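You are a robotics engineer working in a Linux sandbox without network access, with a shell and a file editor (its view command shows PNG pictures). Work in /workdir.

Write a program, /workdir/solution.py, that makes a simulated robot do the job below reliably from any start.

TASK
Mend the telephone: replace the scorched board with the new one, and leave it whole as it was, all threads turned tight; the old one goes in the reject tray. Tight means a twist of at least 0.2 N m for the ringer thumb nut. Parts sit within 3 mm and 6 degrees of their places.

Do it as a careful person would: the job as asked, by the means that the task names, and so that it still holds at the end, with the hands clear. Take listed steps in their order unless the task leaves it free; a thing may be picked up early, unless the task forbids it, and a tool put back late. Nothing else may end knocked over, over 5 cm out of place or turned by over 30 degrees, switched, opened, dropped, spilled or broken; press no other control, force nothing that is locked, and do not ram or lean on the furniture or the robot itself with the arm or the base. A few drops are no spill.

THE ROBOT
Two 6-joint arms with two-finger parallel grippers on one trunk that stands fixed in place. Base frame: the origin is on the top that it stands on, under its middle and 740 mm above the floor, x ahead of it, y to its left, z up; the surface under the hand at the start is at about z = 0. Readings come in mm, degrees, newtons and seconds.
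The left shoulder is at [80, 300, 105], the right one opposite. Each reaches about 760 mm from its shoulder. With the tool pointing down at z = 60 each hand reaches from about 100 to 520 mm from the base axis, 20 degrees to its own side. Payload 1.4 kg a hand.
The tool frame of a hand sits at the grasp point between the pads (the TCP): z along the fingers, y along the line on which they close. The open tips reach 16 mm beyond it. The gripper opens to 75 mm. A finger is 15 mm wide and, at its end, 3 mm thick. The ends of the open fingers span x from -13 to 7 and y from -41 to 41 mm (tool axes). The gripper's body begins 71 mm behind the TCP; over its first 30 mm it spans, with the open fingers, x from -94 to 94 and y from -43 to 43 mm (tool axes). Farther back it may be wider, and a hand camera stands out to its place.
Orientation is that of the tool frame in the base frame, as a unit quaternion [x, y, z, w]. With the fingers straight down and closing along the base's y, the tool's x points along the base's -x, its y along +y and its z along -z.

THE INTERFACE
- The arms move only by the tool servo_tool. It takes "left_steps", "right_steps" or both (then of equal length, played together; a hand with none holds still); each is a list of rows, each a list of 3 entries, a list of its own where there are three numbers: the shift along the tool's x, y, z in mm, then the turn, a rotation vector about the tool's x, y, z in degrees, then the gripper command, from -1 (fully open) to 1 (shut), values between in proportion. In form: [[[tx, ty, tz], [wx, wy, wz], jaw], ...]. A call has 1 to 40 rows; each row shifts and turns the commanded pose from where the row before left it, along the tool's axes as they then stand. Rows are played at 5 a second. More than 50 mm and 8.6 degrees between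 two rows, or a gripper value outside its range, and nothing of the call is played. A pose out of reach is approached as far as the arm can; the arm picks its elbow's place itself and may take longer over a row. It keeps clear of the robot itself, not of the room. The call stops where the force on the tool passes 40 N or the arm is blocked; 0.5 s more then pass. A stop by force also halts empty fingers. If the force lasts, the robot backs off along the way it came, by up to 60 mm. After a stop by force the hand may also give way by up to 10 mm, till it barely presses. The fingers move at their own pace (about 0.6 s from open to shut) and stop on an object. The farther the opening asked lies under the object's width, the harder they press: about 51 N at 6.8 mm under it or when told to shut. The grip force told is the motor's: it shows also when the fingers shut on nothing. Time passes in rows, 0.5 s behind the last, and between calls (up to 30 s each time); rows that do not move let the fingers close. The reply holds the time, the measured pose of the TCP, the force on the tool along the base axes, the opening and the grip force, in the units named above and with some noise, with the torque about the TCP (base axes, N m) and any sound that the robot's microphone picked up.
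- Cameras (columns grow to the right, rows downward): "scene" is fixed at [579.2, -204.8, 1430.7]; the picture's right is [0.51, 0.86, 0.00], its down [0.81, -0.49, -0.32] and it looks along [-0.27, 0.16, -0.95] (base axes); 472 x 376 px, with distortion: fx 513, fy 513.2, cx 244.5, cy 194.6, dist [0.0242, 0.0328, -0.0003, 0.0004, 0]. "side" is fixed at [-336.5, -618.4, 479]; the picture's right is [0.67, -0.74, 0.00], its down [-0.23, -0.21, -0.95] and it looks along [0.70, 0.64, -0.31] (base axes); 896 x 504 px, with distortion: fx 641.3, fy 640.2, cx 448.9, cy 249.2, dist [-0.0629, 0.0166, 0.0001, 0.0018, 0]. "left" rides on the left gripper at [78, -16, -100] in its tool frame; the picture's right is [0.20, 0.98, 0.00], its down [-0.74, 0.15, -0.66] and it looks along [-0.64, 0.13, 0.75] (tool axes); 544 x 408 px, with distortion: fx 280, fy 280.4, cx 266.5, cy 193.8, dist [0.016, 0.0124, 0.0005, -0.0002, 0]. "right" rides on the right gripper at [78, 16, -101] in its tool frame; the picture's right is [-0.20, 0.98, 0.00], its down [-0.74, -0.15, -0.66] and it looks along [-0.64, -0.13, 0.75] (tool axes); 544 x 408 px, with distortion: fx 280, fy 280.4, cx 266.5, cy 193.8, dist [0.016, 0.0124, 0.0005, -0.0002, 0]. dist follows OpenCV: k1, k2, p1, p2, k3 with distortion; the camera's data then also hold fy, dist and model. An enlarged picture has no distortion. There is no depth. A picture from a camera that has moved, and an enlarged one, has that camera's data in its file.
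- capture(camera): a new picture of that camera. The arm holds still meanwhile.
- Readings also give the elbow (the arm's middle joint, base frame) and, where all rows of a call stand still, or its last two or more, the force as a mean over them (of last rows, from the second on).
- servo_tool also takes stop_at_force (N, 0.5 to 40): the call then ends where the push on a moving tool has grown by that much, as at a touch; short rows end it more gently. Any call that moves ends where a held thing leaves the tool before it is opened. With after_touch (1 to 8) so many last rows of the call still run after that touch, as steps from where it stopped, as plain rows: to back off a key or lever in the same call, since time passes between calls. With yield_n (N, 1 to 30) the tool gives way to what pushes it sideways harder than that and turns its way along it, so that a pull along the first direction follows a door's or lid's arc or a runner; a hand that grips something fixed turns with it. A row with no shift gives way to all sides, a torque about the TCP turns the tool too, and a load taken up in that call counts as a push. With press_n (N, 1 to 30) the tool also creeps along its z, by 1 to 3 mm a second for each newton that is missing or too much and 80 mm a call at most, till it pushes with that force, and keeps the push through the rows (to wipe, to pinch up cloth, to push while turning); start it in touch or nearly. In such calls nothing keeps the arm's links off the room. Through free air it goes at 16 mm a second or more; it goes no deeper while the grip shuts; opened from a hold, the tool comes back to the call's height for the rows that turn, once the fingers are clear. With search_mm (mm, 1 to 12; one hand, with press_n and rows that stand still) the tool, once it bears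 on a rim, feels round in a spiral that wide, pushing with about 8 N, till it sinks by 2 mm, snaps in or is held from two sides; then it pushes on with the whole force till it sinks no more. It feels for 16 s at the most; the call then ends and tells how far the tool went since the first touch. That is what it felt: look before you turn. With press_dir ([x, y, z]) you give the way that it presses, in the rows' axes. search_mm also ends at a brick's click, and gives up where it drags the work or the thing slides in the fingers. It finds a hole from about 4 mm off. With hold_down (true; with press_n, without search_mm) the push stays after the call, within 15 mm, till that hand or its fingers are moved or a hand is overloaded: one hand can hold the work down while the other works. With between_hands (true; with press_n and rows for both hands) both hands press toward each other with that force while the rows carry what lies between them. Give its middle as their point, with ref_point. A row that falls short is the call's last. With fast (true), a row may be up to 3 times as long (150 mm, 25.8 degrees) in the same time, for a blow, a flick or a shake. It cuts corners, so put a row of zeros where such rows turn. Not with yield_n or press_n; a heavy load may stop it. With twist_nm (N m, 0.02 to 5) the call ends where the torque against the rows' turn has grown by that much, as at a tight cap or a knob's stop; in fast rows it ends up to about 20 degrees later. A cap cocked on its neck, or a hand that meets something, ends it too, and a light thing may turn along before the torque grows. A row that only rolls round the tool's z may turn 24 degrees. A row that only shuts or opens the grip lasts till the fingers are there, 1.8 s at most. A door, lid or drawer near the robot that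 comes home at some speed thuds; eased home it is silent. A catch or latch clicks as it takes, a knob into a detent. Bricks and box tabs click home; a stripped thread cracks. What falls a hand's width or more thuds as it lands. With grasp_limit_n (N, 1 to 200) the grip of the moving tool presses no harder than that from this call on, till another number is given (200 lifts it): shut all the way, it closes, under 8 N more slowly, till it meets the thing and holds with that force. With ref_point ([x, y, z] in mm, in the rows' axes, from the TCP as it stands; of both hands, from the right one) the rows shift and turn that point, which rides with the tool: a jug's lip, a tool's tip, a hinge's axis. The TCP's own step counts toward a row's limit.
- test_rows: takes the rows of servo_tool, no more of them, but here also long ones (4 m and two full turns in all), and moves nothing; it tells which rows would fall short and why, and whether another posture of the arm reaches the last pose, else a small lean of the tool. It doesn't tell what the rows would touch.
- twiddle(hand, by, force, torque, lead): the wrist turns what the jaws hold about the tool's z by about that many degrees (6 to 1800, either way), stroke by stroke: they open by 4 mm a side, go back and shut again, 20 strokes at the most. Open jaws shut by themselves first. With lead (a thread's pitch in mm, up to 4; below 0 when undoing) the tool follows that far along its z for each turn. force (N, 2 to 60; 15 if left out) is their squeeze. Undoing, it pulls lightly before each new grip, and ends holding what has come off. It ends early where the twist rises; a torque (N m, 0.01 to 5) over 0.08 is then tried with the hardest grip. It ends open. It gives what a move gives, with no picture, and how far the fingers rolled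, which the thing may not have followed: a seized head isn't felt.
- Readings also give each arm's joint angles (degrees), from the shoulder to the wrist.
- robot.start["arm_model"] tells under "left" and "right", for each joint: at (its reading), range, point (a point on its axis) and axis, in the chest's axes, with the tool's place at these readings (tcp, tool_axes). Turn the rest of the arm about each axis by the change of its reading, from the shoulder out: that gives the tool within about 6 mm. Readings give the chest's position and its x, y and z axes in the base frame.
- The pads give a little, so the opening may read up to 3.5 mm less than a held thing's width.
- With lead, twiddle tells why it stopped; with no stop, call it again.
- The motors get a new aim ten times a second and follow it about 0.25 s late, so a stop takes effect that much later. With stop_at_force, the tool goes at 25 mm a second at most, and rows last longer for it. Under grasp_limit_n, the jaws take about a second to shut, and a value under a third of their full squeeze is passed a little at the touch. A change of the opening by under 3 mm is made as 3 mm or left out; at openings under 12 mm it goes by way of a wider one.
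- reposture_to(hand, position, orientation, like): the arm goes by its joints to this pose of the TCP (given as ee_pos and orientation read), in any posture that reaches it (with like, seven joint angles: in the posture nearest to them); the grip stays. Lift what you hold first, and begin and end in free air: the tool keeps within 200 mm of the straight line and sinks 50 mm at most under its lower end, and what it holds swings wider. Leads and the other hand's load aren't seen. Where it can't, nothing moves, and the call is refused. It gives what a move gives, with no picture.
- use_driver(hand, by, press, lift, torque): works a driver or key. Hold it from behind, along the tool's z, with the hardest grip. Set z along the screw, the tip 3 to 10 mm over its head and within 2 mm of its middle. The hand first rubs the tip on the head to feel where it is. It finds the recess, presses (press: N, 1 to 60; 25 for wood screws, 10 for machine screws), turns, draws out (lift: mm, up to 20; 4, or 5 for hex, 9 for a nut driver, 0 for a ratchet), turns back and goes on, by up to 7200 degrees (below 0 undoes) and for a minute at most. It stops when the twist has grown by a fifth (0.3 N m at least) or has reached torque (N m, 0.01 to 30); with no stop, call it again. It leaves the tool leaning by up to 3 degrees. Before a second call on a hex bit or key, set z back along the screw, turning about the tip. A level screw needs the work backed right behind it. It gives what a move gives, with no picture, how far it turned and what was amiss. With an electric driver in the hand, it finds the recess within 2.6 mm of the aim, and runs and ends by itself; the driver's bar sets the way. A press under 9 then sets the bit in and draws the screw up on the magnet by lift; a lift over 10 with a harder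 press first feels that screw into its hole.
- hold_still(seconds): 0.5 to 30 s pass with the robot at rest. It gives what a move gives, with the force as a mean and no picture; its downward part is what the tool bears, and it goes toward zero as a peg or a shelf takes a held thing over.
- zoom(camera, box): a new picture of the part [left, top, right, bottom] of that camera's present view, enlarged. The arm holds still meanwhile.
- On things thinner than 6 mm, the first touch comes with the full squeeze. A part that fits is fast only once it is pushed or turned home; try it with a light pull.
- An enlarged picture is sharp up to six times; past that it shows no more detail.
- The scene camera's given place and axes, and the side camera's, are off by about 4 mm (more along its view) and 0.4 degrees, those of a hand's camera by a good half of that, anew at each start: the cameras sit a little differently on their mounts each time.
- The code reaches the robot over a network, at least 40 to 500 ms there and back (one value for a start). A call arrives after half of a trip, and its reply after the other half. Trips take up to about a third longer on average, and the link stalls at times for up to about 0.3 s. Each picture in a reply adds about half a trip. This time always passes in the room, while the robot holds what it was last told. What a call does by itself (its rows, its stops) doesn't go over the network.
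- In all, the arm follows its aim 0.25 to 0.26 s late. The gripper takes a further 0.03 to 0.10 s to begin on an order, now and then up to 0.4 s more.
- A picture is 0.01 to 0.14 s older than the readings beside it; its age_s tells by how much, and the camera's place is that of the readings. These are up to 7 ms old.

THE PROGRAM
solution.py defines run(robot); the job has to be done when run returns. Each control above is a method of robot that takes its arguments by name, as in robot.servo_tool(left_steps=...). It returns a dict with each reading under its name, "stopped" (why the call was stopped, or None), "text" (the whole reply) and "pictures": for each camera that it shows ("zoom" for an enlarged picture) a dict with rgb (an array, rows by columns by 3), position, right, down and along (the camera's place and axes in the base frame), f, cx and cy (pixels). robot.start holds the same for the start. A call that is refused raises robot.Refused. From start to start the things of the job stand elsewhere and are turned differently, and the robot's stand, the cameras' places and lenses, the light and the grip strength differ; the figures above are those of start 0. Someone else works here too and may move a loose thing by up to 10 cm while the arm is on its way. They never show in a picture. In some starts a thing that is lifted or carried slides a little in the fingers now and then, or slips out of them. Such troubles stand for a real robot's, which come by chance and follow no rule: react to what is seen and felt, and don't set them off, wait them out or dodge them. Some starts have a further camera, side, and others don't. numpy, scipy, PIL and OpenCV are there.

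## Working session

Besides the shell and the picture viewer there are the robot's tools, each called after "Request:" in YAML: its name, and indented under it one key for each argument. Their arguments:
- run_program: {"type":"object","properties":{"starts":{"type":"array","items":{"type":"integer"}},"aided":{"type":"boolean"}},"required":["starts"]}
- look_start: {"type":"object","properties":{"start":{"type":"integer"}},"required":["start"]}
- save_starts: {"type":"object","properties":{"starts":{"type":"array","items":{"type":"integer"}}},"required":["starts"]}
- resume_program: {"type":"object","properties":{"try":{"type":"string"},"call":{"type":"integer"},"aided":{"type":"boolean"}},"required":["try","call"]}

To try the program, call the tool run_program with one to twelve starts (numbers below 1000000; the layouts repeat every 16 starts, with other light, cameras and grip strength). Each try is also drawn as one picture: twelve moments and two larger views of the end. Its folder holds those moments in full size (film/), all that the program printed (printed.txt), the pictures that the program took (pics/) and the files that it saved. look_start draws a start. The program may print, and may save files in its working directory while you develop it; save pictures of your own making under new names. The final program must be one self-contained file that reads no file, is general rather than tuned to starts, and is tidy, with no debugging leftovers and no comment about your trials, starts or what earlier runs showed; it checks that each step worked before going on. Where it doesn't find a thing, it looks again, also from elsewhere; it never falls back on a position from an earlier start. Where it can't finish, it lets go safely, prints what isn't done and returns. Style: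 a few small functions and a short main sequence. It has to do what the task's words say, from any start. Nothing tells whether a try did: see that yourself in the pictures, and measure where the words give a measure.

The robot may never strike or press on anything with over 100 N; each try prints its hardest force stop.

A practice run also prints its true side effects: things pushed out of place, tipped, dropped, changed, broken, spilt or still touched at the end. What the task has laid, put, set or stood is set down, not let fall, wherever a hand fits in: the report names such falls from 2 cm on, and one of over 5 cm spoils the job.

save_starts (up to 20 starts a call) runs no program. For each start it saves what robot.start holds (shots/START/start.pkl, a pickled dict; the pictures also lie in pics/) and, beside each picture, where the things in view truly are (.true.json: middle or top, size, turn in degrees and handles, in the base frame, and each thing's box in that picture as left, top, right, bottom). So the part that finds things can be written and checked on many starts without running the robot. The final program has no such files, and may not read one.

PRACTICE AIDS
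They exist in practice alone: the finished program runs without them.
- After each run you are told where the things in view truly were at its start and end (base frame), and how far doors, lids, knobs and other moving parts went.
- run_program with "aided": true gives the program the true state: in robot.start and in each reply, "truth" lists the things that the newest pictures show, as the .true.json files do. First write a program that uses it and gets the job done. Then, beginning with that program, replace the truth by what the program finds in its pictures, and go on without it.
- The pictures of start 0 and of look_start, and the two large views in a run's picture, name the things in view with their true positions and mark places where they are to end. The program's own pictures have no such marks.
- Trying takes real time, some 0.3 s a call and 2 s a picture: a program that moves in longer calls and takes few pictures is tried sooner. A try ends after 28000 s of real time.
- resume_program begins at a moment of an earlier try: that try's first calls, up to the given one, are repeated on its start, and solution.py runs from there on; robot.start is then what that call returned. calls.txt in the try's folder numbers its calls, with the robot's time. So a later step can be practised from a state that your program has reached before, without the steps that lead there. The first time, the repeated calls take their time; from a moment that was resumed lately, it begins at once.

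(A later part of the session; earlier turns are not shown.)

```bash
cd /workdir && cat dev/p5_plan.py
```

```text
# ---------------------------------------------------------------- choosing grips, places and ways

PAD = np.array([-3, 0, 10])
BOARD_GRIPS = [((0, 7.8, 13), heading, 27.7 if heading % 180 else 21.5, 44) for heading in (0, 90, 180, 270)]
NUT_HEAD, NUT_WIDTH, NUT_WIDE = (0, 0, 30), 23.5, 44
NUT_GRIPS = [(NUT_HEAD, heading, NUT_WIDTH, NUT_WIDE) for heading in range(0, 360, 60)]
# Where the pads touch, the hand's heading, the thing's width there, and how wide the jaws open for it.
GRIPS = {"handset": [((0, 0, 34), heading, 34.4, 52) for heading in (0, 180)],
         "housing": [((0, 52, 72), heading, 21.3, 32) for heading in (0, 180)],
         "keypad": [((0, 0, 17), heading, 55.2, 72) for heading in (90, 270)],
         "ringer": [((x, 0, 11), heading, 41, 54) for x in (-22.4, 22.4) for heading in (0, 180)],
         "scorched board": BOARD_GRIPS, "new board": BOARD_GRIPS, "left nut": NUT_GRIPS, "right nut": NUT_GRIPS}
# Further pinches for a thing that has toppled: the pads' frame, whose y they close along, the width and the opening.
PINCHES = {"handset": [(frame((0, 0, 37)) @ spin(0, 90), 21.5, 34)] + [(frame((x, 0, 9), 90), 56, 70) for x in (-79, 79)],
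           "ringer": [(frame((x, 0, 11.5)) @ spin(0, 90), 23, 36) for x in (-22.4, 22.4)],
           "keypad": [(frame((0, y, 16), 90), 55.2, 72) for y in (-22, 24)],
           **dict.fromkeys(NUTS, [(frame((-3, 0, 17.5)) @ spin(0, 90), 35, 55), (frame((0, 0, 14)), 13.4, 34)])}
TAKEN_OFF = ("handset", "housing", "keypad", *NUTS, "ringer", "scorched board")
BULKY_FIRST = ("scorched board", "new board", "housing", "handset", "keypad", "ringer", *NUTS)
LEAST_LIFT, NEAR, STEEP, STEEPEST, ODD = {"handset": 47, "housing": 58, "keypad": 42}, 18, 30, 48, 99
Grip, Move = namedtuple("Grip", "arm hand width wide tilt"), namedtuple("Move", "cost grip goal")
Sweep = namedtuple("Sweep", "cost low high arm tilt")


def hand_at(point, heading, tilt):
    return tool(point, heading, tilt) @ frame(-PAD)


def grips(bench, name, steepest):
    """The usual ways to hold a thing, with the hand's pose in the thing's frame."""
    tilts = range(-18 if name == "keypad" else 0, 1 + (steepest if "board" in name else STEEP), 6)
    for arm, tilt, (point, heading, width, wide) in product(bench.arms, tilts, GRIPS[name]):
        between_cradles = frame((7 - 0.33 * tilt if name == "housing" else 0, 0, 0))
        yield Grip(arm, hand_at(point, heading, tilt) @ between_cradles, width, wide, tilt)


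def odd_grips(bench, name, M):
    """Ways to pinch a thing at this pose from any side, where the fingers fit round it."""
    pinches = [(frame(point, heading), width, wide) for point, heading, width, wide in GRIPS[name] if heading < 180] + PINCHES.get(name, [])
    for arm, (pads, width, wide), heading, tilt in product(bench.arms, pinches, (0, 180), range(0, 360, 9)):
        grip = Grip(arm, pads @ hand_at((0, 0, 0), heading, tilt), width, wide, ODD)
        if off_table(grip, M) and SHAPES[name].distance(put(drawn_back(grip, np.arange(0, 25, 6)), finger_points(wide))).min() > 2:
            yield grip


def drawn_back(grip, distance):
    """The hand's pose on its way into a grip: from above as the thing stands or, for an odd grip, along the fingers."""
    return grip.hand @ frame(np.multiply.outer(distance, (0, 0, -1.6) if grip.tilt == ODD else grip.hand[2, :3]))


def off_table(grip, M):
    """Whether the open hand keeps clear of the table in its grip on a thing at this pose."""
    hand, balls = M @ grip.hand, grip.arm.hand_balls(grip.wide)[:-FINGER_BALLS]
    return hand[2, 2] < -0.35 and (put(hand, balls[:, :3])[:, 2] - balls[:, 3]).min() > 4 and put(hand, finger_points(grip.wide))[:, 2].min() > 1


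def squeeze_room(bench, name, grip):
    """The least gap between the arm and the things close round this one, on the way into a grip and while the jaws shut."""
    arm, M = grip.arm, bench.poses[name]
    way_in = np.array([*M @ drawn_back(grip, np.arange(0, 25, 8)), raised(M, 40) @ grip.hand, raised(M, 58) @ grip.hand])
    fingers = np.vstack([*put(way_in, finger_points(grip.wide)), put(way_in[0], finger_points(grip.width))])
    balls = np.vstack([np.pad(fingers, ((0, 0), (0, 1))), arm.balls(arm.posture(way_in[0]))[:-FINGER_BALLS] + (0, 0, 0, 3)])
    return min((shape.distance(put(inv(N), balls[:, :3])) - balls[:, 3]).min() if gap(balls, N, shape.low, shape.high) < 9 else 9
               for shape, N in bench.shapes([name]))


def hover(arm, name, M, hand):
    """The hand's pose over its grip on a thing, or a stack of them: well up or, where reach is short, just clear and leaning outward."""
    best, point = raised(M, np.maximum(73 - M[..., 2, 3], 58)) @ hand, (M @ hand)[..., :3, 3]
    outward = frame(point, np.degrees(np.arctan2(point[..., 1] - arm.foot[1, 3], point[..., 0] - arm.foot[0, 3])))
    for lean in (0, 2, 4, 6, 8):
        short = leeway(arm.posture(best)) < 6
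        if short.any():
            leaning = outward @ spin(1, -lean) @ inv(outward) @ M
            lift = M[..., 2, 3] + LEAST_LIFT.get(name, 32) - put(leaning, SHAPES[name].hull)[..., 2].min(-1)
            best = np.where(short[..., None, None], raised(leaning, lift) @ hand, best)
    return best


def effort(bench, name, grip, poses, among=()):
    """How awkward it is to have a thing at each of these poses, all in one attitude, and to lift it; inf where it can't be done."""
    arm, cost, but = grip.arm, np.full(len(poses), np.inf), (name, "pad", *among)
    if not len(poses) or not off_table(grip, poses[0]):
        return cost
    low, near = arm.posture(poses @ grip.hand), arm.posture(poses @ drawn_back(grip, NEAR))
    clear, high = arm.posture(raised(poses, LEAST_LIFT.get(name, 32)) @ grip.hand), arm.posture(hover(arm, name, poses, grip.hand))
    can = leeway(np.array([low, near, high])).min(0) > 3
    if can.any():
        room = np.minimum(bench.room(arm, low[can], None, but, -99), bench.room(arm, high[can], (name, inv(grip.hand)), but, -99))
        spare, reach = leeway(np.array([low[can], clear[can]])).min(0), norm(poses[can, :2, 3] - arm.foot[:2, 3], axis=1)
        lean = 180 - lean_of(poses[0] @ grip.hand)
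        cost[can] = np.clip(14 - spare, 0, 20) / 4 + np.maximum(30 - room, 0) / 10 + reach / 400 + (lean / 25) ** 2
        cost[can] += np.where(room > 6, 0, np.inf)
    return cost


def choose_sweep(bench, name, arm, tilt):
    """The best run of headings, in the telephone's frame, for turning a nut with this arm and tilt."""
    headings, sweeps = np.arange(0, 720, 10), [Sweep(np.inf, 0, 0, arm, tilt)]
    hands = bench.seat(name) @ spin(2, headings) @ hand_at(NUT_HEAD, 0, tilt)
    q = arm.posture(hands)
    spare = np.minimum(leeway(q), leeway(arm.posture(raised(hands, NEAR))))
    can = spare > 5
    if can.any():
        can[can] = bench.room(arm, q[can], None, (*bench.seated, name, "pad"), -99) > 8
    for run in (slice(first, first + count) for first, count in product(range(36), (19, 16, 13, 10, 7))):
        if can[run].all():
            sway, roll = abs(np.diff(q[run, :3], axis=0)).mean(), abs(q[run, 5].mean())
            sweeps.append(Sweep(80 / len(q[run]) + 2 * sway + max(14 - spare[run].min(), 0) / 4 + roll / 100, *headings[run][[0, -1]], arm, tilt))
    return min(sweeps)


def usable(bench, name, steepest):
    """The grips in which a thing can be had now, each with its effort; that of a nut includes the turning."""
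    holder = bench.holder(name)
    if holder:
        return [(0, holder.grip._replace(hand=inv(holder.in_hand)))]
    M, askew = bench.poses[name], name in bench.askew
    ways = [*grips(bench, name, steepest), *(odd_grips(bench, name, M) if askew and steepest > STEEP else ())]
    ways = [(effort(bench, name, grip, M[None], set(bench.poses) if askew else bench.pile(name))[0], grip) for grip in ways]
    if askew:
        ways = [(cost + (grip.tilt == ODD), grip, squeeze_room(bench, name, grip)) for cost, grip in ways if cost < np.inf]
        ways = [(cost + max(6 - room, 0), grip) for cost, grip, room in ways if room > 0.5]
    elif name in NUTS:
        turning = {way: choose_sweep(bench, name, *way).cost for way in {(grip.arm, grip.tilt) for _, grip in ways}}
        ways = [(cost + turning[grip.arm, grip.tilt], grip) for cost, grip in ways]
    return [way for way in ways if way[0] < np.inf]


def alike(name, M):
    """The poses in which a thing looks the same as at this one."""
    return M @ spin(2, np.arange(0, 360, 30 if name in NUTS and lean_of(M) < 1 else 360))


def goals_of(bench, name):
    """The poses in which a thing may end, and the things among which it then lies."""
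    if name == "scorched board":
        return np.array([bench.poses["tray"] @ frame((0, 0, 4), yaw) for yaw in (0, 180, -12, 12, 168, 192)]), ["tray"]
    return alike(name, bench.seat(name)), bench.seated


def choose_grip(bench, name, goals, among=(), steepest=STEEP):
    """The easiest way to bring a thing to one of the goals in one grip."""
    best = Move(np.inf, None, None)
    for now, grip in usable(bench, name, steepest):
        if now < best.cost:
            cost = now + effort(bench, name, grip, goals, among)
            if cost.min() < best.cost:
                best = Move(cost.min(), grip, goals[cost.argmin()])
    return best


def free_room(bench, name, poses):
    """How far a thing on the table at each of these poses is from the nearest cell that isn't free."""
    free = bench.headroom > SHAPES[name].high[2]
    for other, M in bench.poses.items():
        if other != name and other != "leaflet":
            free &= ~cells(other, M, 0)
    room = cv2.distanceTransform(free.astype(np.uint8), cv2.DIST_L2, 5) * CELL - CELL / 2
    return sample(room, (put(poses, SHAPES[name].hull) - GRID[0, 0])[..., 1::-1] / CELL).min(1)


def ways_to_stand(name):
    """The attitudes in which a thing can be let go on the table so that it ends upright: level, or leaning too little to topple."""
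    shape = SHAPES[name]
    limits = [0, 0] if name in NUTS else np.degrees(np.arctan2(shape.high[1::-1], shape.middle[2])) - 12
    return [np.eye(4)] + [grounded(name, spin(axis, side * angle)) for axis in (0, 1) for angle in np.arange(12, limits[axis], 12) for side in (1, -1)]


def spot_for(bench, name, attitude, bringers, whim):
    """The easiest way to let a thing go on the table in this attitude, such that it can be stood up, or brought to its goal, from there."""
    near = GRID[(bench.headroom > 0) & (norm(GRID - bench.poses["base"][:3, 3], axis=2) < 700)]
    spots = frame(bench.chance.choice(near, 30000) + bench.chance.uniform(-5, 5, (30000, 3)) * (1, 1, 0), bench.chance.uniform(0, 360, 30000))
    room = free_room(bench, name, spots @ attitude)
    cost = np.maximum(25 + 0.4 * SHAPES[name].high[2] - room, 0) / 12 + norm(spots[:, :3, 3] - bench.poses["base"][:3, 3], axis=1) / 300
    spots, cost = spots[room > 12][:600], cost[room > 12][:600]
    if lean_of(attitude) < 45:
        rest, takers = np.eye(4), [(effort(bench, name, grip, *goals_of(bench, name)).min(), grip) for grip in grips(bench, name, STEEP)]
    else:
        rest, takers = attitude, [(0, grip) for grip in odd_grips(bench, name, attitude) if any(off_table(grip, M) for M in ways_to_stand(name))]
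    there, back = (np.reshape([first + effort(bench, name, grip, poses) for first, grip in ways if first < np.inf], (-1, max(len(spots), 1)))
                   for ways, poses in ((bringers, spots @ attitude), (takers, spots @ rest)))
    cost = cost + there.min(0, initial=np.inf) + back.min(0, initial=np.inf) + whim * bench.chance.random(len(spots))
    if not np.isfinite(cost).any():
        return Move(np.inf, None, None)
    return Move(cost.min(), bringers[there[:, cost.argmin()].argmin()][1], spots[cost.argmin()] @ attitude)


def choose_spot(bench, name, whim):
    """The easiest way to put a thing down: upright or, after a fall, as nearly so as the hand can, with the least way left to tip."""
    bringers, best, middle = usable(bench, name, STEEPEST), Move(np.inf, None, None), SHAPES[name].middle
    ways = [((put(M, middle) - middle)[2] / 2, M) for M in ways_to_stand(name)] + [(lean_of(M) / 4, M) for M in rests(name)[1:]]
    for drawback, attitude in sorted(ways, key=lambda way: way[0]) if any(grip.tilt == ODD for _, grip in bringers) else ways[:1]:
        able = [(cost + drawback, grip) for cost, grip in bringers if off_table(grip, attitude)]
        if able and min(cost for cost, _ in able) + 4 < best.cost:
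            best = min(best, spot_for(bench, name, attitude, able, whim), key=lambda move: move.cost)
    return best


def headroom_left(bench, name, move):
    """How tall a thing may be in each cell if this move is to stay possible."""
    headroom, arm = np.where(cells(name, move.goal, 0), 0, bench.headroom), move.grip.arm
    for M in (bench.poses.get(name, move.goal), move.goal):
        for *centre, radius in arm.balls(arm.posture(M @ move.grip.hand))[ARM_BALLS:]:
            under = norm(GRID[..., :2] - centre[:2], axis=2) < radius
            headroom[under] = np.minimum(headroom[under], centre[2] - radius - 10)
    return headroom


def needs_regrip(bench, name):
    """Whether a thing has to be put down on the way to its goal; a nut can be started only from a true grip."""
    holder = bench.holder(name)
    if holder and (holder.grip.tilt > STEEP or name in NUTS and has_moved(inv(holder.in_hand), holder.grip.hand, 4.5, 6)):
        return True
    return name in NUTS and name in bench.askew or choose_grip(bench, name, *goals_of(bench, name)).cost > (12 if "board" in name else 99)


def draft(bench, names, whim):
    """A place on the table for each of these things that needs one, or None. A board needs one if no single grip will do."""
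    then, places = copy(bench), {}
    for name in sorted(names, key=BULKY_FIRST.index):
        gone = set(names[:names.index(name)])
        then.poses = {**{n: M for n, M in bench.poses.items() if n not in gone}, **{n: M for n, M in places.items() if n in gone}}
        then.seated = bench.seated - gone
        if "board" not in name or bench.holder(name) or needs_regrip(then, name):
            move = choose_spot(then, name, whim)
            if not move.grip:
                return None
            if name != "new board":
                then.headroom = headroom_left(then, name, move)
            places[name], then.poses[name], then.seated = move.goal, move.goal, then.seated - {name}
        if "board" in name and not bench.holder(name):
            then.headroom = headroom_left(then, name, choose_grip(then, name, *goals_of(then, name)))
    return places


def plan_places(bench, first):
    """Share out the table among this thing and those that have yet to be taken off the telephone."""
    names = [first] + [name for name in TAKEN_OFF if name != first and {name, "scorched board"} <= bench.seated]
    for whim in (0, 2, 4, 6, 8, 10):
        places = draft(bench, names, whim)
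        if places is not None:
            bench.places = places
            return
    raise Trouble("there is no room on the table")


def way_aside(bench, name):
    """The move that takes a thing to its place on the table, with the places shared out anew if that one won't do."""
    for anew in (name in bench.askew, True):
        if anew:
            plan_places(bench, name)
        if name in bench.places and free_room(bench, name, bench.places[name][None])[0] > 4:
            move = choose_grip(bench, name, alike(name, bench.places[name]), steepest=STEEPEST)
            if move.grip:
                return move
    raise Trouble(f"there is no place for the {name}")


def find_way(bench, arm, goal):
    """Postures that lead to the goal clear of everything: straight there, or by others tried from both ends."""
    start, load = arm.goal, arm.cargo()
    ends = np.array([start, goal])
    at_ends = bench.room(arm, ends, load)

    def clear(a, b):
        q = finely([a, b], 3)
        needed = np.minimum(18, (at_ends - 3 + 0.6 * abs(q[:, None, :4] - ends[:, :4]).max(2)).min(1))
        return (bench.room(arm, q, load) > needed).all()

    def extended(ways, via):
        nearest = sorted(ways[1:], key=lambda way: norm(way[-1] - via))[:2]
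        return next((way + [via] for way in ways[:1] + nearest if clear(way[-1], via)), None)

    if clear(start, goal):
        return [goal]
    vias = start + bench.chance.uniform(-0.1, 1.1, (1500, 6)) * (goal - start)
    vias[:, 1:4] += bench.chance.uniform(0, 1, (1500, 1)) * (HOME - vias)[:, 1:4]
    vias += bench.chance.normal(0, 12, vias.shape)
    vias = vias[leeway(vias) > 3]
    vias = vias[bench.room(arm, vias, load) > 20]
    trees = [[start]], [[goal]]
    for via in vias[np.argsort(norm(vias[:, None] - ends, axis=2).sum(1))]:
        out, back = (extended(ways, via) for ways in trees)
        if out and back:
            return out[1:] + back[-2::-1]
        for ways, way in zip(trees, (out, back)):
            ways += [way] if way else []
    raise Trouble(f"there is no clear way for the {arm.side} arm")


def go_home(bench, arm):
    if abs(arm.q - arm.home).max() > 3:
        arm.follow(find_way(bench, arm, arm.home))


def travel(bench, arm, goal):
    """Bring an arm to a posture, the other one having made room."""
    go_home(bench, bench.arms[arm is bench.arms[0]])
    if leeway(goal) < 0:
        raise Trouble("the place is out of reach")
    arm.follow(find_way(bench, arm, goal), 25 if arm.held else 35)


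def viewpoints(bench, arm, name, near, far):
    """Postures, well clear of everything, in which the hand's camera has a thing in view beyond the fingers."""
    point = put(bench.poses[name], SHAPES[name].middle)
    q = bench.chance.uniform((-40, -35, 40, 30, -25, -100), (40, 50, 140, 84, 25, 100), (40000, 6))
    q[:, 0] += np.degrees(np.arctan2(*(point - arm.foot[:3, 3])[1::-1]))
    hands = arm.pose(q)
    x, y, depth = put(inv(hands @ arm.mount), point).T
    q = q[(abs(x) < 0.45 * depth) & (abs(y + 0.32 * depth) < 0.2 * depth) & (depth > near) & (depth < far) & (hands[:, 2, 2] < -0.75) & (leeway(q) > 3)]
    q = q[:400][bench.room(arm, q[:400], arm.cargo()) > 40]
    eyes = (arm.pose(q) @ arm.mount)[:, :3, 3]
    hidden = np.any([shape.cast(put(inv(M), point), put(inv(M), eyes)).min(1) < 1 for shape, M in bench.shapes((*bench.pile(name), "tray", "pad"))], 0)
    return q if hidden.all() else q[~hidden]
```

```bash
cd /workdir && cat dev/p3_arm.py dev/p4_bench.py
```

```text
# ---------------------------------------------------------------- the arms
# Joints: azimuth, shoulder, elbow, wrist pitch, wrist swing, roll.

JOINT_LIMITS = np.array([[-140, -70, 22, -88, -75, -118], [140, 100, 170, 88, 75, 118]])
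FRICTION = np.array([0.1, 0.25, 0.1, 0.13, 0.14, 0.1])
STIFFNESS = np.array([80, 80, 80, 10, 10, 10])
MOST_DROOP = np.array([12, 12, 20, 4, 4, 4])
# How far the readings may be off: at the joints, at the tool, at the foot; last, the place of the thing looked at.
DOUBT = np.r_[np.full(6, 2.0), 2, 2, 2, 0.7, 0.7, 0.7, 10, 10, 4, 1, 1, 1.5, np.zeros(6)]
WIDEST, ARM_BALLS, FINGER_BALLS = 75, 12, 12


def links(q):
    """Poses of upper arm, forearm, wrist and tool, seen from the arm's foot; q may be a stack."""
    q = np.moveaxis(q, -1, 0)
    upper = spin(2, q[0]) @ frame((20, 0, 105)) @ spin(1, q[1])
    fore = upper @ frame((0, 0, 264)) @ spin(1, q[2] - 90)
    wrist = fore @ frame((245, 0, 60)) @ spin(1, q[3] + 90)
    return upper, fore, wrist, wrist @ frame((0, 0, 74)) @ spin(0, -q[4]) @ spin(2, q[5]) @ frame((44, 0, 166.25))


def joints(M):
    """The inverse of links for a tool pose or a stack of them; NaN where it is out of reach."""
    x, z = M[..., :3, 0], M[..., :3, 2]
    wrist = M[..., :3, 3] - 166.25 * z - 44 * x
    azimuth = np.arctan2(wrist[..., 1], wrist[..., 0])
    out, across = (np.stack([np.cos(a), np.sin(a), 0 * a], -1) for a in (azimuth, azimuth + np.pi / 2))
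    pitch = np.arctan2((z * out).sum(-1), z[..., 2]) % (2 * np.pi)
    unrolled = np.cross(across, np.sin(pitch)[..., None] * out + np.multiply.outer(np.cos(pitch), (0, 0, 1)))
    roll = np.arctan2((np.cross(unrolled, x) * z).sum(-1), (unrolled * x).sum(-1))
    r, h = (wrist * out).sum(-1) - 74 * np.sin(pitch) - 20, wrist[..., 2] - 74 * np.cos(pitch) - 105
    span, upper, fore = np.hypot(r, h), 264, np.hypot(245, 60)
    with np.errstate(invalid="ignore"):
        shoulder = np.arctan2(r, h) - np.arccos((upper ** 2 + span ** 2 - fore ** 2) / (2 * upper * span))
        elbow = np.pi - np.arccos((upper ** 2 + fore ** 2 - span ** 2) / (2 * upper * fore)) + np.arctan2(60, 245)
    return np.degrees(np.stack([azimuth, shoulder, elbow, pitch - shoulder - elbow, np.arcsin((z * across).sum(-1)), roll], -1))


def leeway(q):
    """Degrees left to the nearest joint limit; below zero where there is no such posture."""
    return np.nan_to_num(np.minimum(q - JOINT_LIMITS[0], JOINT_LIMITS[1] - q).min(-1), nan=-99)


def give(q):
    """How far the joints' aims must lie beyond their posture to press the tool down with one newton."""
    lever = (links(q + np.degrees(1e-4) * np.eye(6))[-1][:, 2, 3] - links(q)[-1][2, 3]) * 10
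    return -np.degrees(lever / STIFFNESS)


def finely(path, step):
    """A path through postures, filled in so that no joint moves by more than step at once."""
    legs = [np.linspace(a, b, int(abs(b - a).max() / step) + 2)[1:] for a, b in zip(path, path[1:])]
    return np.vstack([path[0]] + legs)


def paced(path, pace):
    """Postures along a path, one for each row, starting and ending gently; pace is the longest shift in a row."""
    path = finely(path, 2)
    M = links(path)[-1]
    turn = np.degrees(np.arccos(np.clip(((M[1:, :3, :3] * M[:-1, :3, :3]).sum((1, 2)) - 1) / 2, -1, 1)))
    rows = np.r_[0, np.cumsum(np.hypot(norm(np.diff(M[:, :3, 3], axis=0), axis=1) / pace, turn / min(pace / 2, 7.5)))]
    t = np.arange(1, np.ceil(rows[-1]) + 5)
    done = np.cumsum(np.minimum(np.minimum(t / 2, t[::-1] / 5), 1))
    return np.transpose([np.interp(done / done[-1] * rows[-1], rows, joint) for joint in path.T])


class Arm:
    """One arm with its hand and camera. Postures are as the motors read them; poses are as the camera finds them."""

    def __init__(self, robot, side):
        self.robot, self.side, self.sign = robot, side, 1 if side == "left" else -1
        self.foot = frame((60, 300 * self.sign, 0))
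        self.errors, self.doubt, self.mark, self.trained = 0 * DOUBT, np.diag(DOUBT ** 2), None, False
        self.lead, self.skew, self.droop, self.push = np.zeros(6), np.zeros(6), np.zeros(6), 0
        self.jaws, self.held, self.grip, self.in_hand = WIDEST, None, None, None
        self.last_view, self.likeness, self.heard = None, 0, ""
        self.aim = self.note(robot.start)
        self.goal = self.home = self.q
        self.mount = frame((77, -16.3 * self.sign, -100.5))
        self.mount[:3, :3] = self.aim[:3, :3].T @ View(robot.start["pictures"][side]).pose[:3, :3]

    def note(self, reply):
        read = frame(reply[self.side + "_ee_pos"])
        read[:3, :3] = Rotation.from_quat(reply[self.side + "_orientation"]).as_matrix()
        q = joints(inv(self.foot) @ read)
        self.q = np.where(np.isnan(q), np.delete(reply[self.side + "_joint angles"], 2), q)
        self.opening, self.force, self.torque = (np.array(reply[f"{self.side}_{key}"]) for key in ("opening", "force", "ft_torque"))
        return read

    def pose(self, q=None, errors=None):
        q, e = self.q if q is None else q, self.errors if errors is None else errors
        return self.foot @ motion(e[12:18]) @ links(q + e[:6])[-1] @ motion(e[6:12])

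    def posture(self, M):
        return joints(inv(self.foot @ motion(self.errors[12:18])) @ M @ inv(motion(self.errors[6:12]))) - self.errors[:6]

    def hand_balls(self, opening):
        """Balls (x, y, z, radius) that cover the hand, in the tool frame, the fingers last."""
        balls = [np.linspace((-44, 0, -160, 42), (-44, 0, -125, 42), 2), np.linspace((10, 0, -125, 14), (78, -16 * self.sign, -105, 24), 4)]
        balls += [np.linspace((-70, s * 20, -92, 28), (-15, s * 20, -92, 28), 3) for s in (-1, 1)]
        balls += [[(-72, s * (opening / 2 + 10), -66, 24)] for s in (-1, 1)]
        return np.vstack(balls + [np.linspace((-1, s * (opening / 2 + 2), 11, 6), (-27, s * (opening / 2 + 8), -58, 28), 6) for s in (-1, 1)])

    def balls(self, q):
        """Balls that cover the moving links, the hand last, for a posture or a stack of them."""
        parts = [np.linspace((0, 0, 130, 48), (0, 0, 264, 56), 3), np.linspace((0, 0, 55, 60), (245, 0, 60, 44), 6),
                 np.array([(0, 0, 0, 46), (0, 0, 74, 46), (-62, 0, 70, 44)]), self.hand_balls(self.jaws)]
        poses = [self.foot @ motion(self.errors[12:18]) @ M for M in links(q + self.errors[:6])]
        return np.concatenate([np.concatenate([put(M, B[:, :3]), B[:, 3:] + np.zeros(M.shape[:-2] + (1, 1))], -1) for M, B in zip(poses, parts)], -2)

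    def play(self, postures, free, **limits):
        """Send one row for each posture, aiming past it by the joints' friction and droop. Gives why the arm stopped, if it did."""
        if leeway(np.array(postures)).min() < -8:
            raise Trouble("the place is out of reach")
        for first in range(0, len(postures), 40):
            rows = []
            for q in postures[first:first + 40]:
                self.lead = np.where(abs(q - self.goal) > 0.01, np.sign(q - self.goal) * FRICTION, self.lead)
                row = change(self.aim, nudged(self.foot @ links(q + self.lead + self.push * give(q))[-1], self.skew + self.droop))
                row = (row / max(1, norm(row[:3]) / 49, norm(row[3:]) / 8.4)).round(1)
                rows.append([row[:3].tolist(), row[3:].tolist(), float(1 - 2 * self.jaws / WIDEST)])
                self.aim, self.goal = self.aim @ motion(row), q
            reply = self.robot.servo_tool(**{self.side + "_steps": rows}, **limits)
            read = self.note(reply)
            self.heard += reply["text"].partition("heard:")[2]
            if reply["stopped"] or "out of reach" in reply["text"] and has_moved(read, self.aim, 25, 8):
                self.aim, self.goal, self.push = read, self.q, 0
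                self.lead, self.skew, self.droop = np.zeros((3, 6))
                return reply["stopped"] or "out of reach"
        if free:
            droop = np.clip(self.droop + nudge_between(read, self.foot @ links(self.goal)[-1]), -MOST_DROOP, MOST_DROOP)
            lasting = 0 if self.held or norm(droop[:3]) > 9 else 0.3
            self.skew, self.droop, self.goal = self.skew + lasting * droop, (1 - lasting) * droop, self.q

    def follow(self, path, pace=35, free=True):
        """Move through postures. In a free move the hand touches nothing, so what it falls short by is droop."""
        path = np.vstack([self.goal, path])
        if leeway(path[1:]).min() < 0:
            raise Trouble("the way is out of reach")
        stopped = self.play(paced(path, pace), free)
        if stopped:
            raise Trouble(f"the {self.side} arm was stopped: {stopped}")

    def glide(self, M, pace=15, free=True):
        """Move the tool along a straight line."""
        start = self.pose(self.goal)
        way = change(start, M)
        self.follow(self.posture(np.array([start @ motion(way * t) for t in np.linspace(0, 1, 9)[1:]])), pace, free)

    def settle(self, M, mm):
        """Glide to a pose and take out what the joints fall short by."""
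        if has_moved(self.pose(self.goal), M, 3, 2):
            self.glide(M)
        wanted = self.posture(M)
        for _ in range(6):
            if is_at(self.pose(), M, mm):
                return
            self.play([np.where(abs(wanted - self.q) > 0.05, wanted, self.goal)], True)

    def relax(self):
        """Stop pushing and bearing, without moving."""
        self.goal, self.lead, self.droop = self.q, np.zeros(6), np.zeros(6)
        self.press(0)

    def press(self, force):
        self.push = force
        self.play([self.goal] * 3, False)

    def open_to(self, width):
        self.jaws = width
        self.play([self.goal], False)

    def view(self):
        """A new picture of the hand's camera, with the hand itself masked out."""
        M = self.pose()
        view = View(self.robot.capture(camera=self.side)["pictures"][self.side], M @ self.mount)
        view.cover(put(M, box(70, 160, -90, -56, -55)), 2)
        self.last_view = view
        return view

    def load(self):
        """The pose of the thing in the hand."""
        return self.pose() @ self.in_hand

    def cargo(self):
        return self.held and (self.held, self.in_hand)

    def fingers(self):
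        return Shape(finger_solids(self.opening)), self.pose()

    def find_fingers(self):
        """Correct the camera's place on the hand by where it sees the fingertips."""
        view, M, solids = self.view(), self.pose(), finger_solids(self.opening)
        found, _, quality = fit(view, Shape(solids[:2]), M, spread(2.5, 0.25, self.mount), [(Shape(solids[2:]), M)], reaches=(18, 12, 8, 4, 3))
        if quality > 0.25:
            self.mount = inv(found) @ view.pose

    def watch(self, name, M, doubt):
        """Take a thing at rest as the mark by which to learn; doubt is how far it may be shifted and turned from this pose."""
        self.mark, self.errors[18:] = (name, M), 0
        self.doubt[18:], self.doubt[:, 18:] = 0, 0
        self.doubt[18:, 18:] = np.diag(np.square(doubt))

    def expect(self):
        """Where the mark should appear, the covariance of that, and how it depends on the errors."""
        def thing(e):
            return self.mark[1] @ motion(e[18:])

        def seen(e):
            return inv(self.pose(errors=e)) @ thing(e)

        self.doubt += np.diag((DOUBT / 100) ** 2)
        here = seen(self.errors)
        J = np.transpose([change(here, seen(self.errors + step)) for step in np.eye(len(DOUBT)) * 0.01]) / 0.01
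        return thing(self.errors), J @ self.doubt @ J.T + spread(0.4, 0.15, inv(here)) + spread(0.2, 0.15), J

    def learn(self, expected, cov, J, found, found_cov):
        """Correct the errors by a look at a thing. Gives the thing's pose as the corrected arm has it."""
        seen, gain = inv(self.pose()) @ found, self.doubt @ J.T @ inv(cov)
        self.errors = self.errors + gain @ change(expected, found)
        self.doubt = self.doubt - gain @ (cov - found_cov) @ gain.T
        return self.pose() @ seen


# ---------------------------------------------------------------- what is where

CELL = 10
GRID = np.stack(np.meshgrid(np.arange(-300, 900, CELL), np.arange(-1100, 1200, CELL), 0, indexing="ij"), -1)[:, :, 0].astype(float)
ALL_ROUND = np.arange(0, 360, 12)
HOME, FOLDED = np.array([0, -32, 105, 80, 0, 0]), np.array([0, -10, 100, 80, 0, 0])
WHOLE_PHONE = {"base": np.eye(4), **{name: frame(seat) for name, seat in SEATS.items() if name != "new board"}}
LOW_THINGS = 45


class Bench:
    """The robot and what it knows: the poses of the things not in a hand, and where the table is bare.

    A thing is seated if it sits in the telephone, a stray if it has to be searched for, and askew if it may not lie flat.
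    """

    def __init__(self, robot):
        self.robot, self.arms = robot, [Arm(robot, side) for side in ("left", "right")]
        self.poses, self.seated, self.strays, self.askew = {}, set(WHOLE_PHONE), set(), set()
        self.headroom, self.walls, self.places = None, None, {}
        self.chance = np.random.default_rng(0)

    def root(self, name):
        return "base" if name in self.seated else name

    def footing(self, name):
        """The level frame on the table under the pile that a thing lies in; for a thing that is askew, its own frame."""
        return self.poses[name] if name in self.askew else level(self.poses[self.root(name)], 0)

    def pile(self, name):
        """The things that lie in one pile with this one, as poses on its footing."""
        return {n: inv(self.footing(name)) @ M for n, M in self.poses.items() if self.root(n) == self.root(name)}

    def shift(self, name, footing):
        footing = footing if name in self.askew else level(footing, 0)
        self.poses.update({n: footing @ offset for n, offset in self.pile(name).items()})

    def holder(self, name):
        return next((arm for arm in self.arms if arm.held == name), None)

    def seat(self, name):
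        return self.poses["base"] @ frame(SEATS[name])

    def shapes(self, but=()):
        return [(SHAPES[name], M) for name, M in self.poses.items() if name not in but]

    def overview(self):
        """A new picture of the scene camera, with the robot and what it holds masked out."""
        view = View(self.robot.capture(camera="scene")["pictures"]["scene"])
        view.cover(lathe([(55, 0), (55, 60)]), 5)
        for arm in self.arms:
            view.cover(put(arm.foot, lathe([(50, 0), (55, 200)])), 5)
            view.cover(put(arm.foot, box(80, 200, 0, 3)), 5)
            for *centre, radius in arm.balls(arm.q):
                view.cover(centre + lathe([(1, 0)], sides=4), radius + 14)
            if arm.held:
                view.cover(put(arm.load(), SHAPES[arm.held].points), 15)
        return view

    def obstacles(self, arm, but):
        """Boxes (pose, low corner, high corner) that this arm has to keep clear of, the other arm being at home."""
        other = self.arms[arm is self.arms[0]]
        along = other.foot @ spin(2, other.home[0])
        balls = other.balls(other.home)
        P, r = put(inv(along), balls[:, :3]), balls[:, 3:]
        return [(M, SHAPES[name].low, SHAPES[name].high) for name, M in self.poses.items() if name not in (*but, "leaflet")] + [
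            (self.poses["leaflet"] @ SHEET, (-220, -10, 0), (220, 120, 310)), (np.eye(4), (-250, -55, 0), (55, 55, 800)),
            (np.eye(4), (-250, -150, 0), (15, 150, 160)),
            (frame((self.walls[0], 0, 0)), (0, -2000, 0), (500, 2000, 2000)), (frame((0, self.walls[1], 0)), (-2000, 0, 0), (2000, 500, 2000)),
            (along, (P - r).min(0), (P + r).max(0)), (other.foot, (-55, -55, 0), (55, 55, 300))]

    def room(self, arm, q, load=None, but=(), floor=LOW_THINGS):
        """The least gap between the arm, with its load (name, pose in hand), and all else, for each of a stack of postures."""
        balls = arm.balls(q)
        if load:
            shape = SHAPES[load[0]]
            points = put(arm.pose(q) @ load[1], shape.hull)
            balls = np.concatenate([balls, np.pad(points, ((0, 0), (0, 0), (0, 1)))], 1)
        own = gap(balls[:, ARM_BALLS:], arm.foot, (-56, -56, 0), (56, 56, 220))
        return np.min([gap(balls, *thing) for thing in self.obstacles(arm, but)] + [own, (balls[..., 2] - balls[..., 3]).min(1) - floor], axis=0)


def gap(balls, M, low, high):
    P = put(inv(M), balls[..., :3])
    beyond = np.maximum(low - P, P - high)
    return (norm(np.maximum(beyond, 0), axis=-1) + np.minimum(beyond.max(-1), 0) - balls[..., 3]).min(-1)


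def cells(name, M, margin):
    """The cells of the grid under and round a thing."""
    P = put(inv(M), GRID)[..., :2]
    return ((P > SHAPES[name].low[:2] - margin) & (P < SHAPES[name].high[:2] + margin)).all(2)


def bare_cells(view):
    """The cells of the grid that a scene picture shows to be bare table."""
    uv = view.pixels(GRID)
    shown, tones = view.shows(uv), sample(cv2.GaussianBlur(tone(view.rgb), (0, 0), 0.6), uv)
    near = tones[shown & (abs(GRID[..., :2] - (200, 0)) < (200, 500)).all(2)]
    usual = np.median(near[near[:, 2] < np.median(near[:, 2])], axis=0)
    bare = shown & (norm((tones - usual) * (0.25, 1, 1), axis=2) < 0.12)
    return cv2.morphologyEx(bare.astype(np.uint8), cv2.MORPH_OPEN, np.ones((3, 3))) > 0


def search(view, shape, centres, radius, others):
    """Look for a thing round each of these poses, from coarse to fine. Gives the best score and pose."""
    step = min(20, 0.3 * (shape.high - shape.low)[:2].min())
    found = sorted((scan(view, shape, M, radius, ALL_ROUND, step, others, 300) for M in centres), key=lambda match: -match[0])
    found = [scan(view, shape, M, 2 * step, ALL_ROUND, step / 2, others, 500) for _, M in found[:3]]
    return scan(view, shape, max(found, key=lambda match: match[0])[1], step, np.arange(-9, 10, 3), step / 5, others, 800)


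def look_round_arms(bench):
    """One scene picture, pieced together from several with the arms in different postures."""
    view = bench.overview()
    for arm in bench.arms:
        arm.home = HOME + (arm.q[0], 0, 0, 0, 0, 0)
        arm.follow([arm.q - (0, 12, 0, 0, 0, 0), arm.home])
    for swing in (35, 0):
        for arm in bench.arms:
            folded = FOLDED + (arm.home[0], 0, 0, 0, 0, 0)
            arm.follow([folded, folded - (swing * arm.sign, 0, 0, 0, 0, 0) if swing else arm.home])
        later = bench.overview()
        view.rgb, view.clear = np.where(later.clear[..., None], later.rgb, view.rgb), view.clear | later.clear
    return view


def open_table(bench, whole, unexplained, bare):
    """The bare cells, with the hidden ones among them that aren't near anything unknown."""
    def near(mask, distance):
        return cv2.distanceTransform((~mask).astype(np.uint8), cv2.DIST_L2, 5) * CELL < distance

    uv, by_leaflet = whole.pixels(GRID), put(inv(bench.poses["leaflet"]), GRID)
    on_table = ((GRID >= GRID[bare].min(0)) & (GRID <= GRID[bare].max(0))).all(2) & (sample(whole.lit, uv, cv2.INTER_NEAREST) > 0)
    strange = cv2.morphologyEx((unexplained.shows(uv) & ~bare).astype(np.uint8), cv2.MORPH_OPEN, np.ones((3, 3))) > 0
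    taken = [norm(GRID, axis=2) < 60, (abs(by_leaflet[..., 0]) < 215) & (by_leaflet[..., 1] > -96)]
    taken += [(abs(GRID - arm.foot[:3, 3])[..., :2] < (45, 105)).all(2) for arm in bench.arms]
    return (bare | (on_table & near(bare, 150) & ~near(strange, 60))) & ~np.any(taken, axis=0)


def find_leaflet(bench, whole, view):
    """The leaflet stands behind the telephone, often half hidden: take the place where both its colour and its edges fit best."""
    shape, others, middle = SHAPES["leaflet"], bench.shapes(), (bench.walls[0] - 160, bench.poses["base"][1, 3], 0)
    guesses = [scan(view, shape, frame((0, y, 0)) @ frame(middle, -90), 150, [turn], 12, others, 300)
               for y, turn in product((-200, 0, 200), range(-20, 21, 5))]
    matches = [fit(whole, shape, M, spread((40, 40, 0.1), (0.01, 0.01, 5)), others, reaches=(16, 10, 6, 3))
               for _, M in sorted(guesses, key=lambda guess: -guess[0])[:14]]
    return level(max(matches, key=lambda match: match[2] * scan(view, shape, match[0], 0, [0], 2, others)[0])[0], 0)


def survey(bench):
    """Find the things, the bare table and the walls at its far edges."""
    reach = np.vstack([arm.balls(arm.q) for arm in bench.arms])
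    whole = look_round_arms(bench)
    bare, view = bare_cells(whole), copy(whole)
    low, high = GRID[bare].min(0), GRID[bare].max(0)
    bench.walls = np.maximum(high[:2], (reach[:, :2] + reach[:, 3:]).max(0))
    view.clear = view.clear & view.region(rect(*(high - low)[:2], 0, *(high + low)[:2] / 2), 0)
    tiles = [frame((x, y, 0)) for x in (130, 400) for y in np.arange(-540, 1000, 270)]
    for pile in ({"tray": np.eye(4)}, {"pad": np.eye(4), "new board": frame((0, 0, 8))}, WHOLE_PHONE):
        shape = joined(pile)
        M = search(view, shape, tiles, 200, bench.shapes())[1]
        M = level(fit(whole, shape, M, spread((15, 15, 0.1), (0.01, 0.01, 6)), bench.shapes(), reaches=(10, 6, 3))[0], 0)
        bench.poses.update({name: M @ offset for name, offset in pile.items()})
        view.cover(put(M, shape.points), 15)
    board = fit(whole, SHAPES["new board"], bench.poses["new board"], spread((5, 5, 0.1), (0.01, 0.01, 4)), reaches=(4, 3))[0]
    bench.poses.update({"new board": level(board, 8), "leaflet": find_leaflet(bench, whole, view)})
    view.cover(put(bench.poses["leaflet"], SHAPES["leaflet"].points), 15)
    bench.headroom = np.where(open_table(bench, whole, view, bare), 999, 0)
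```

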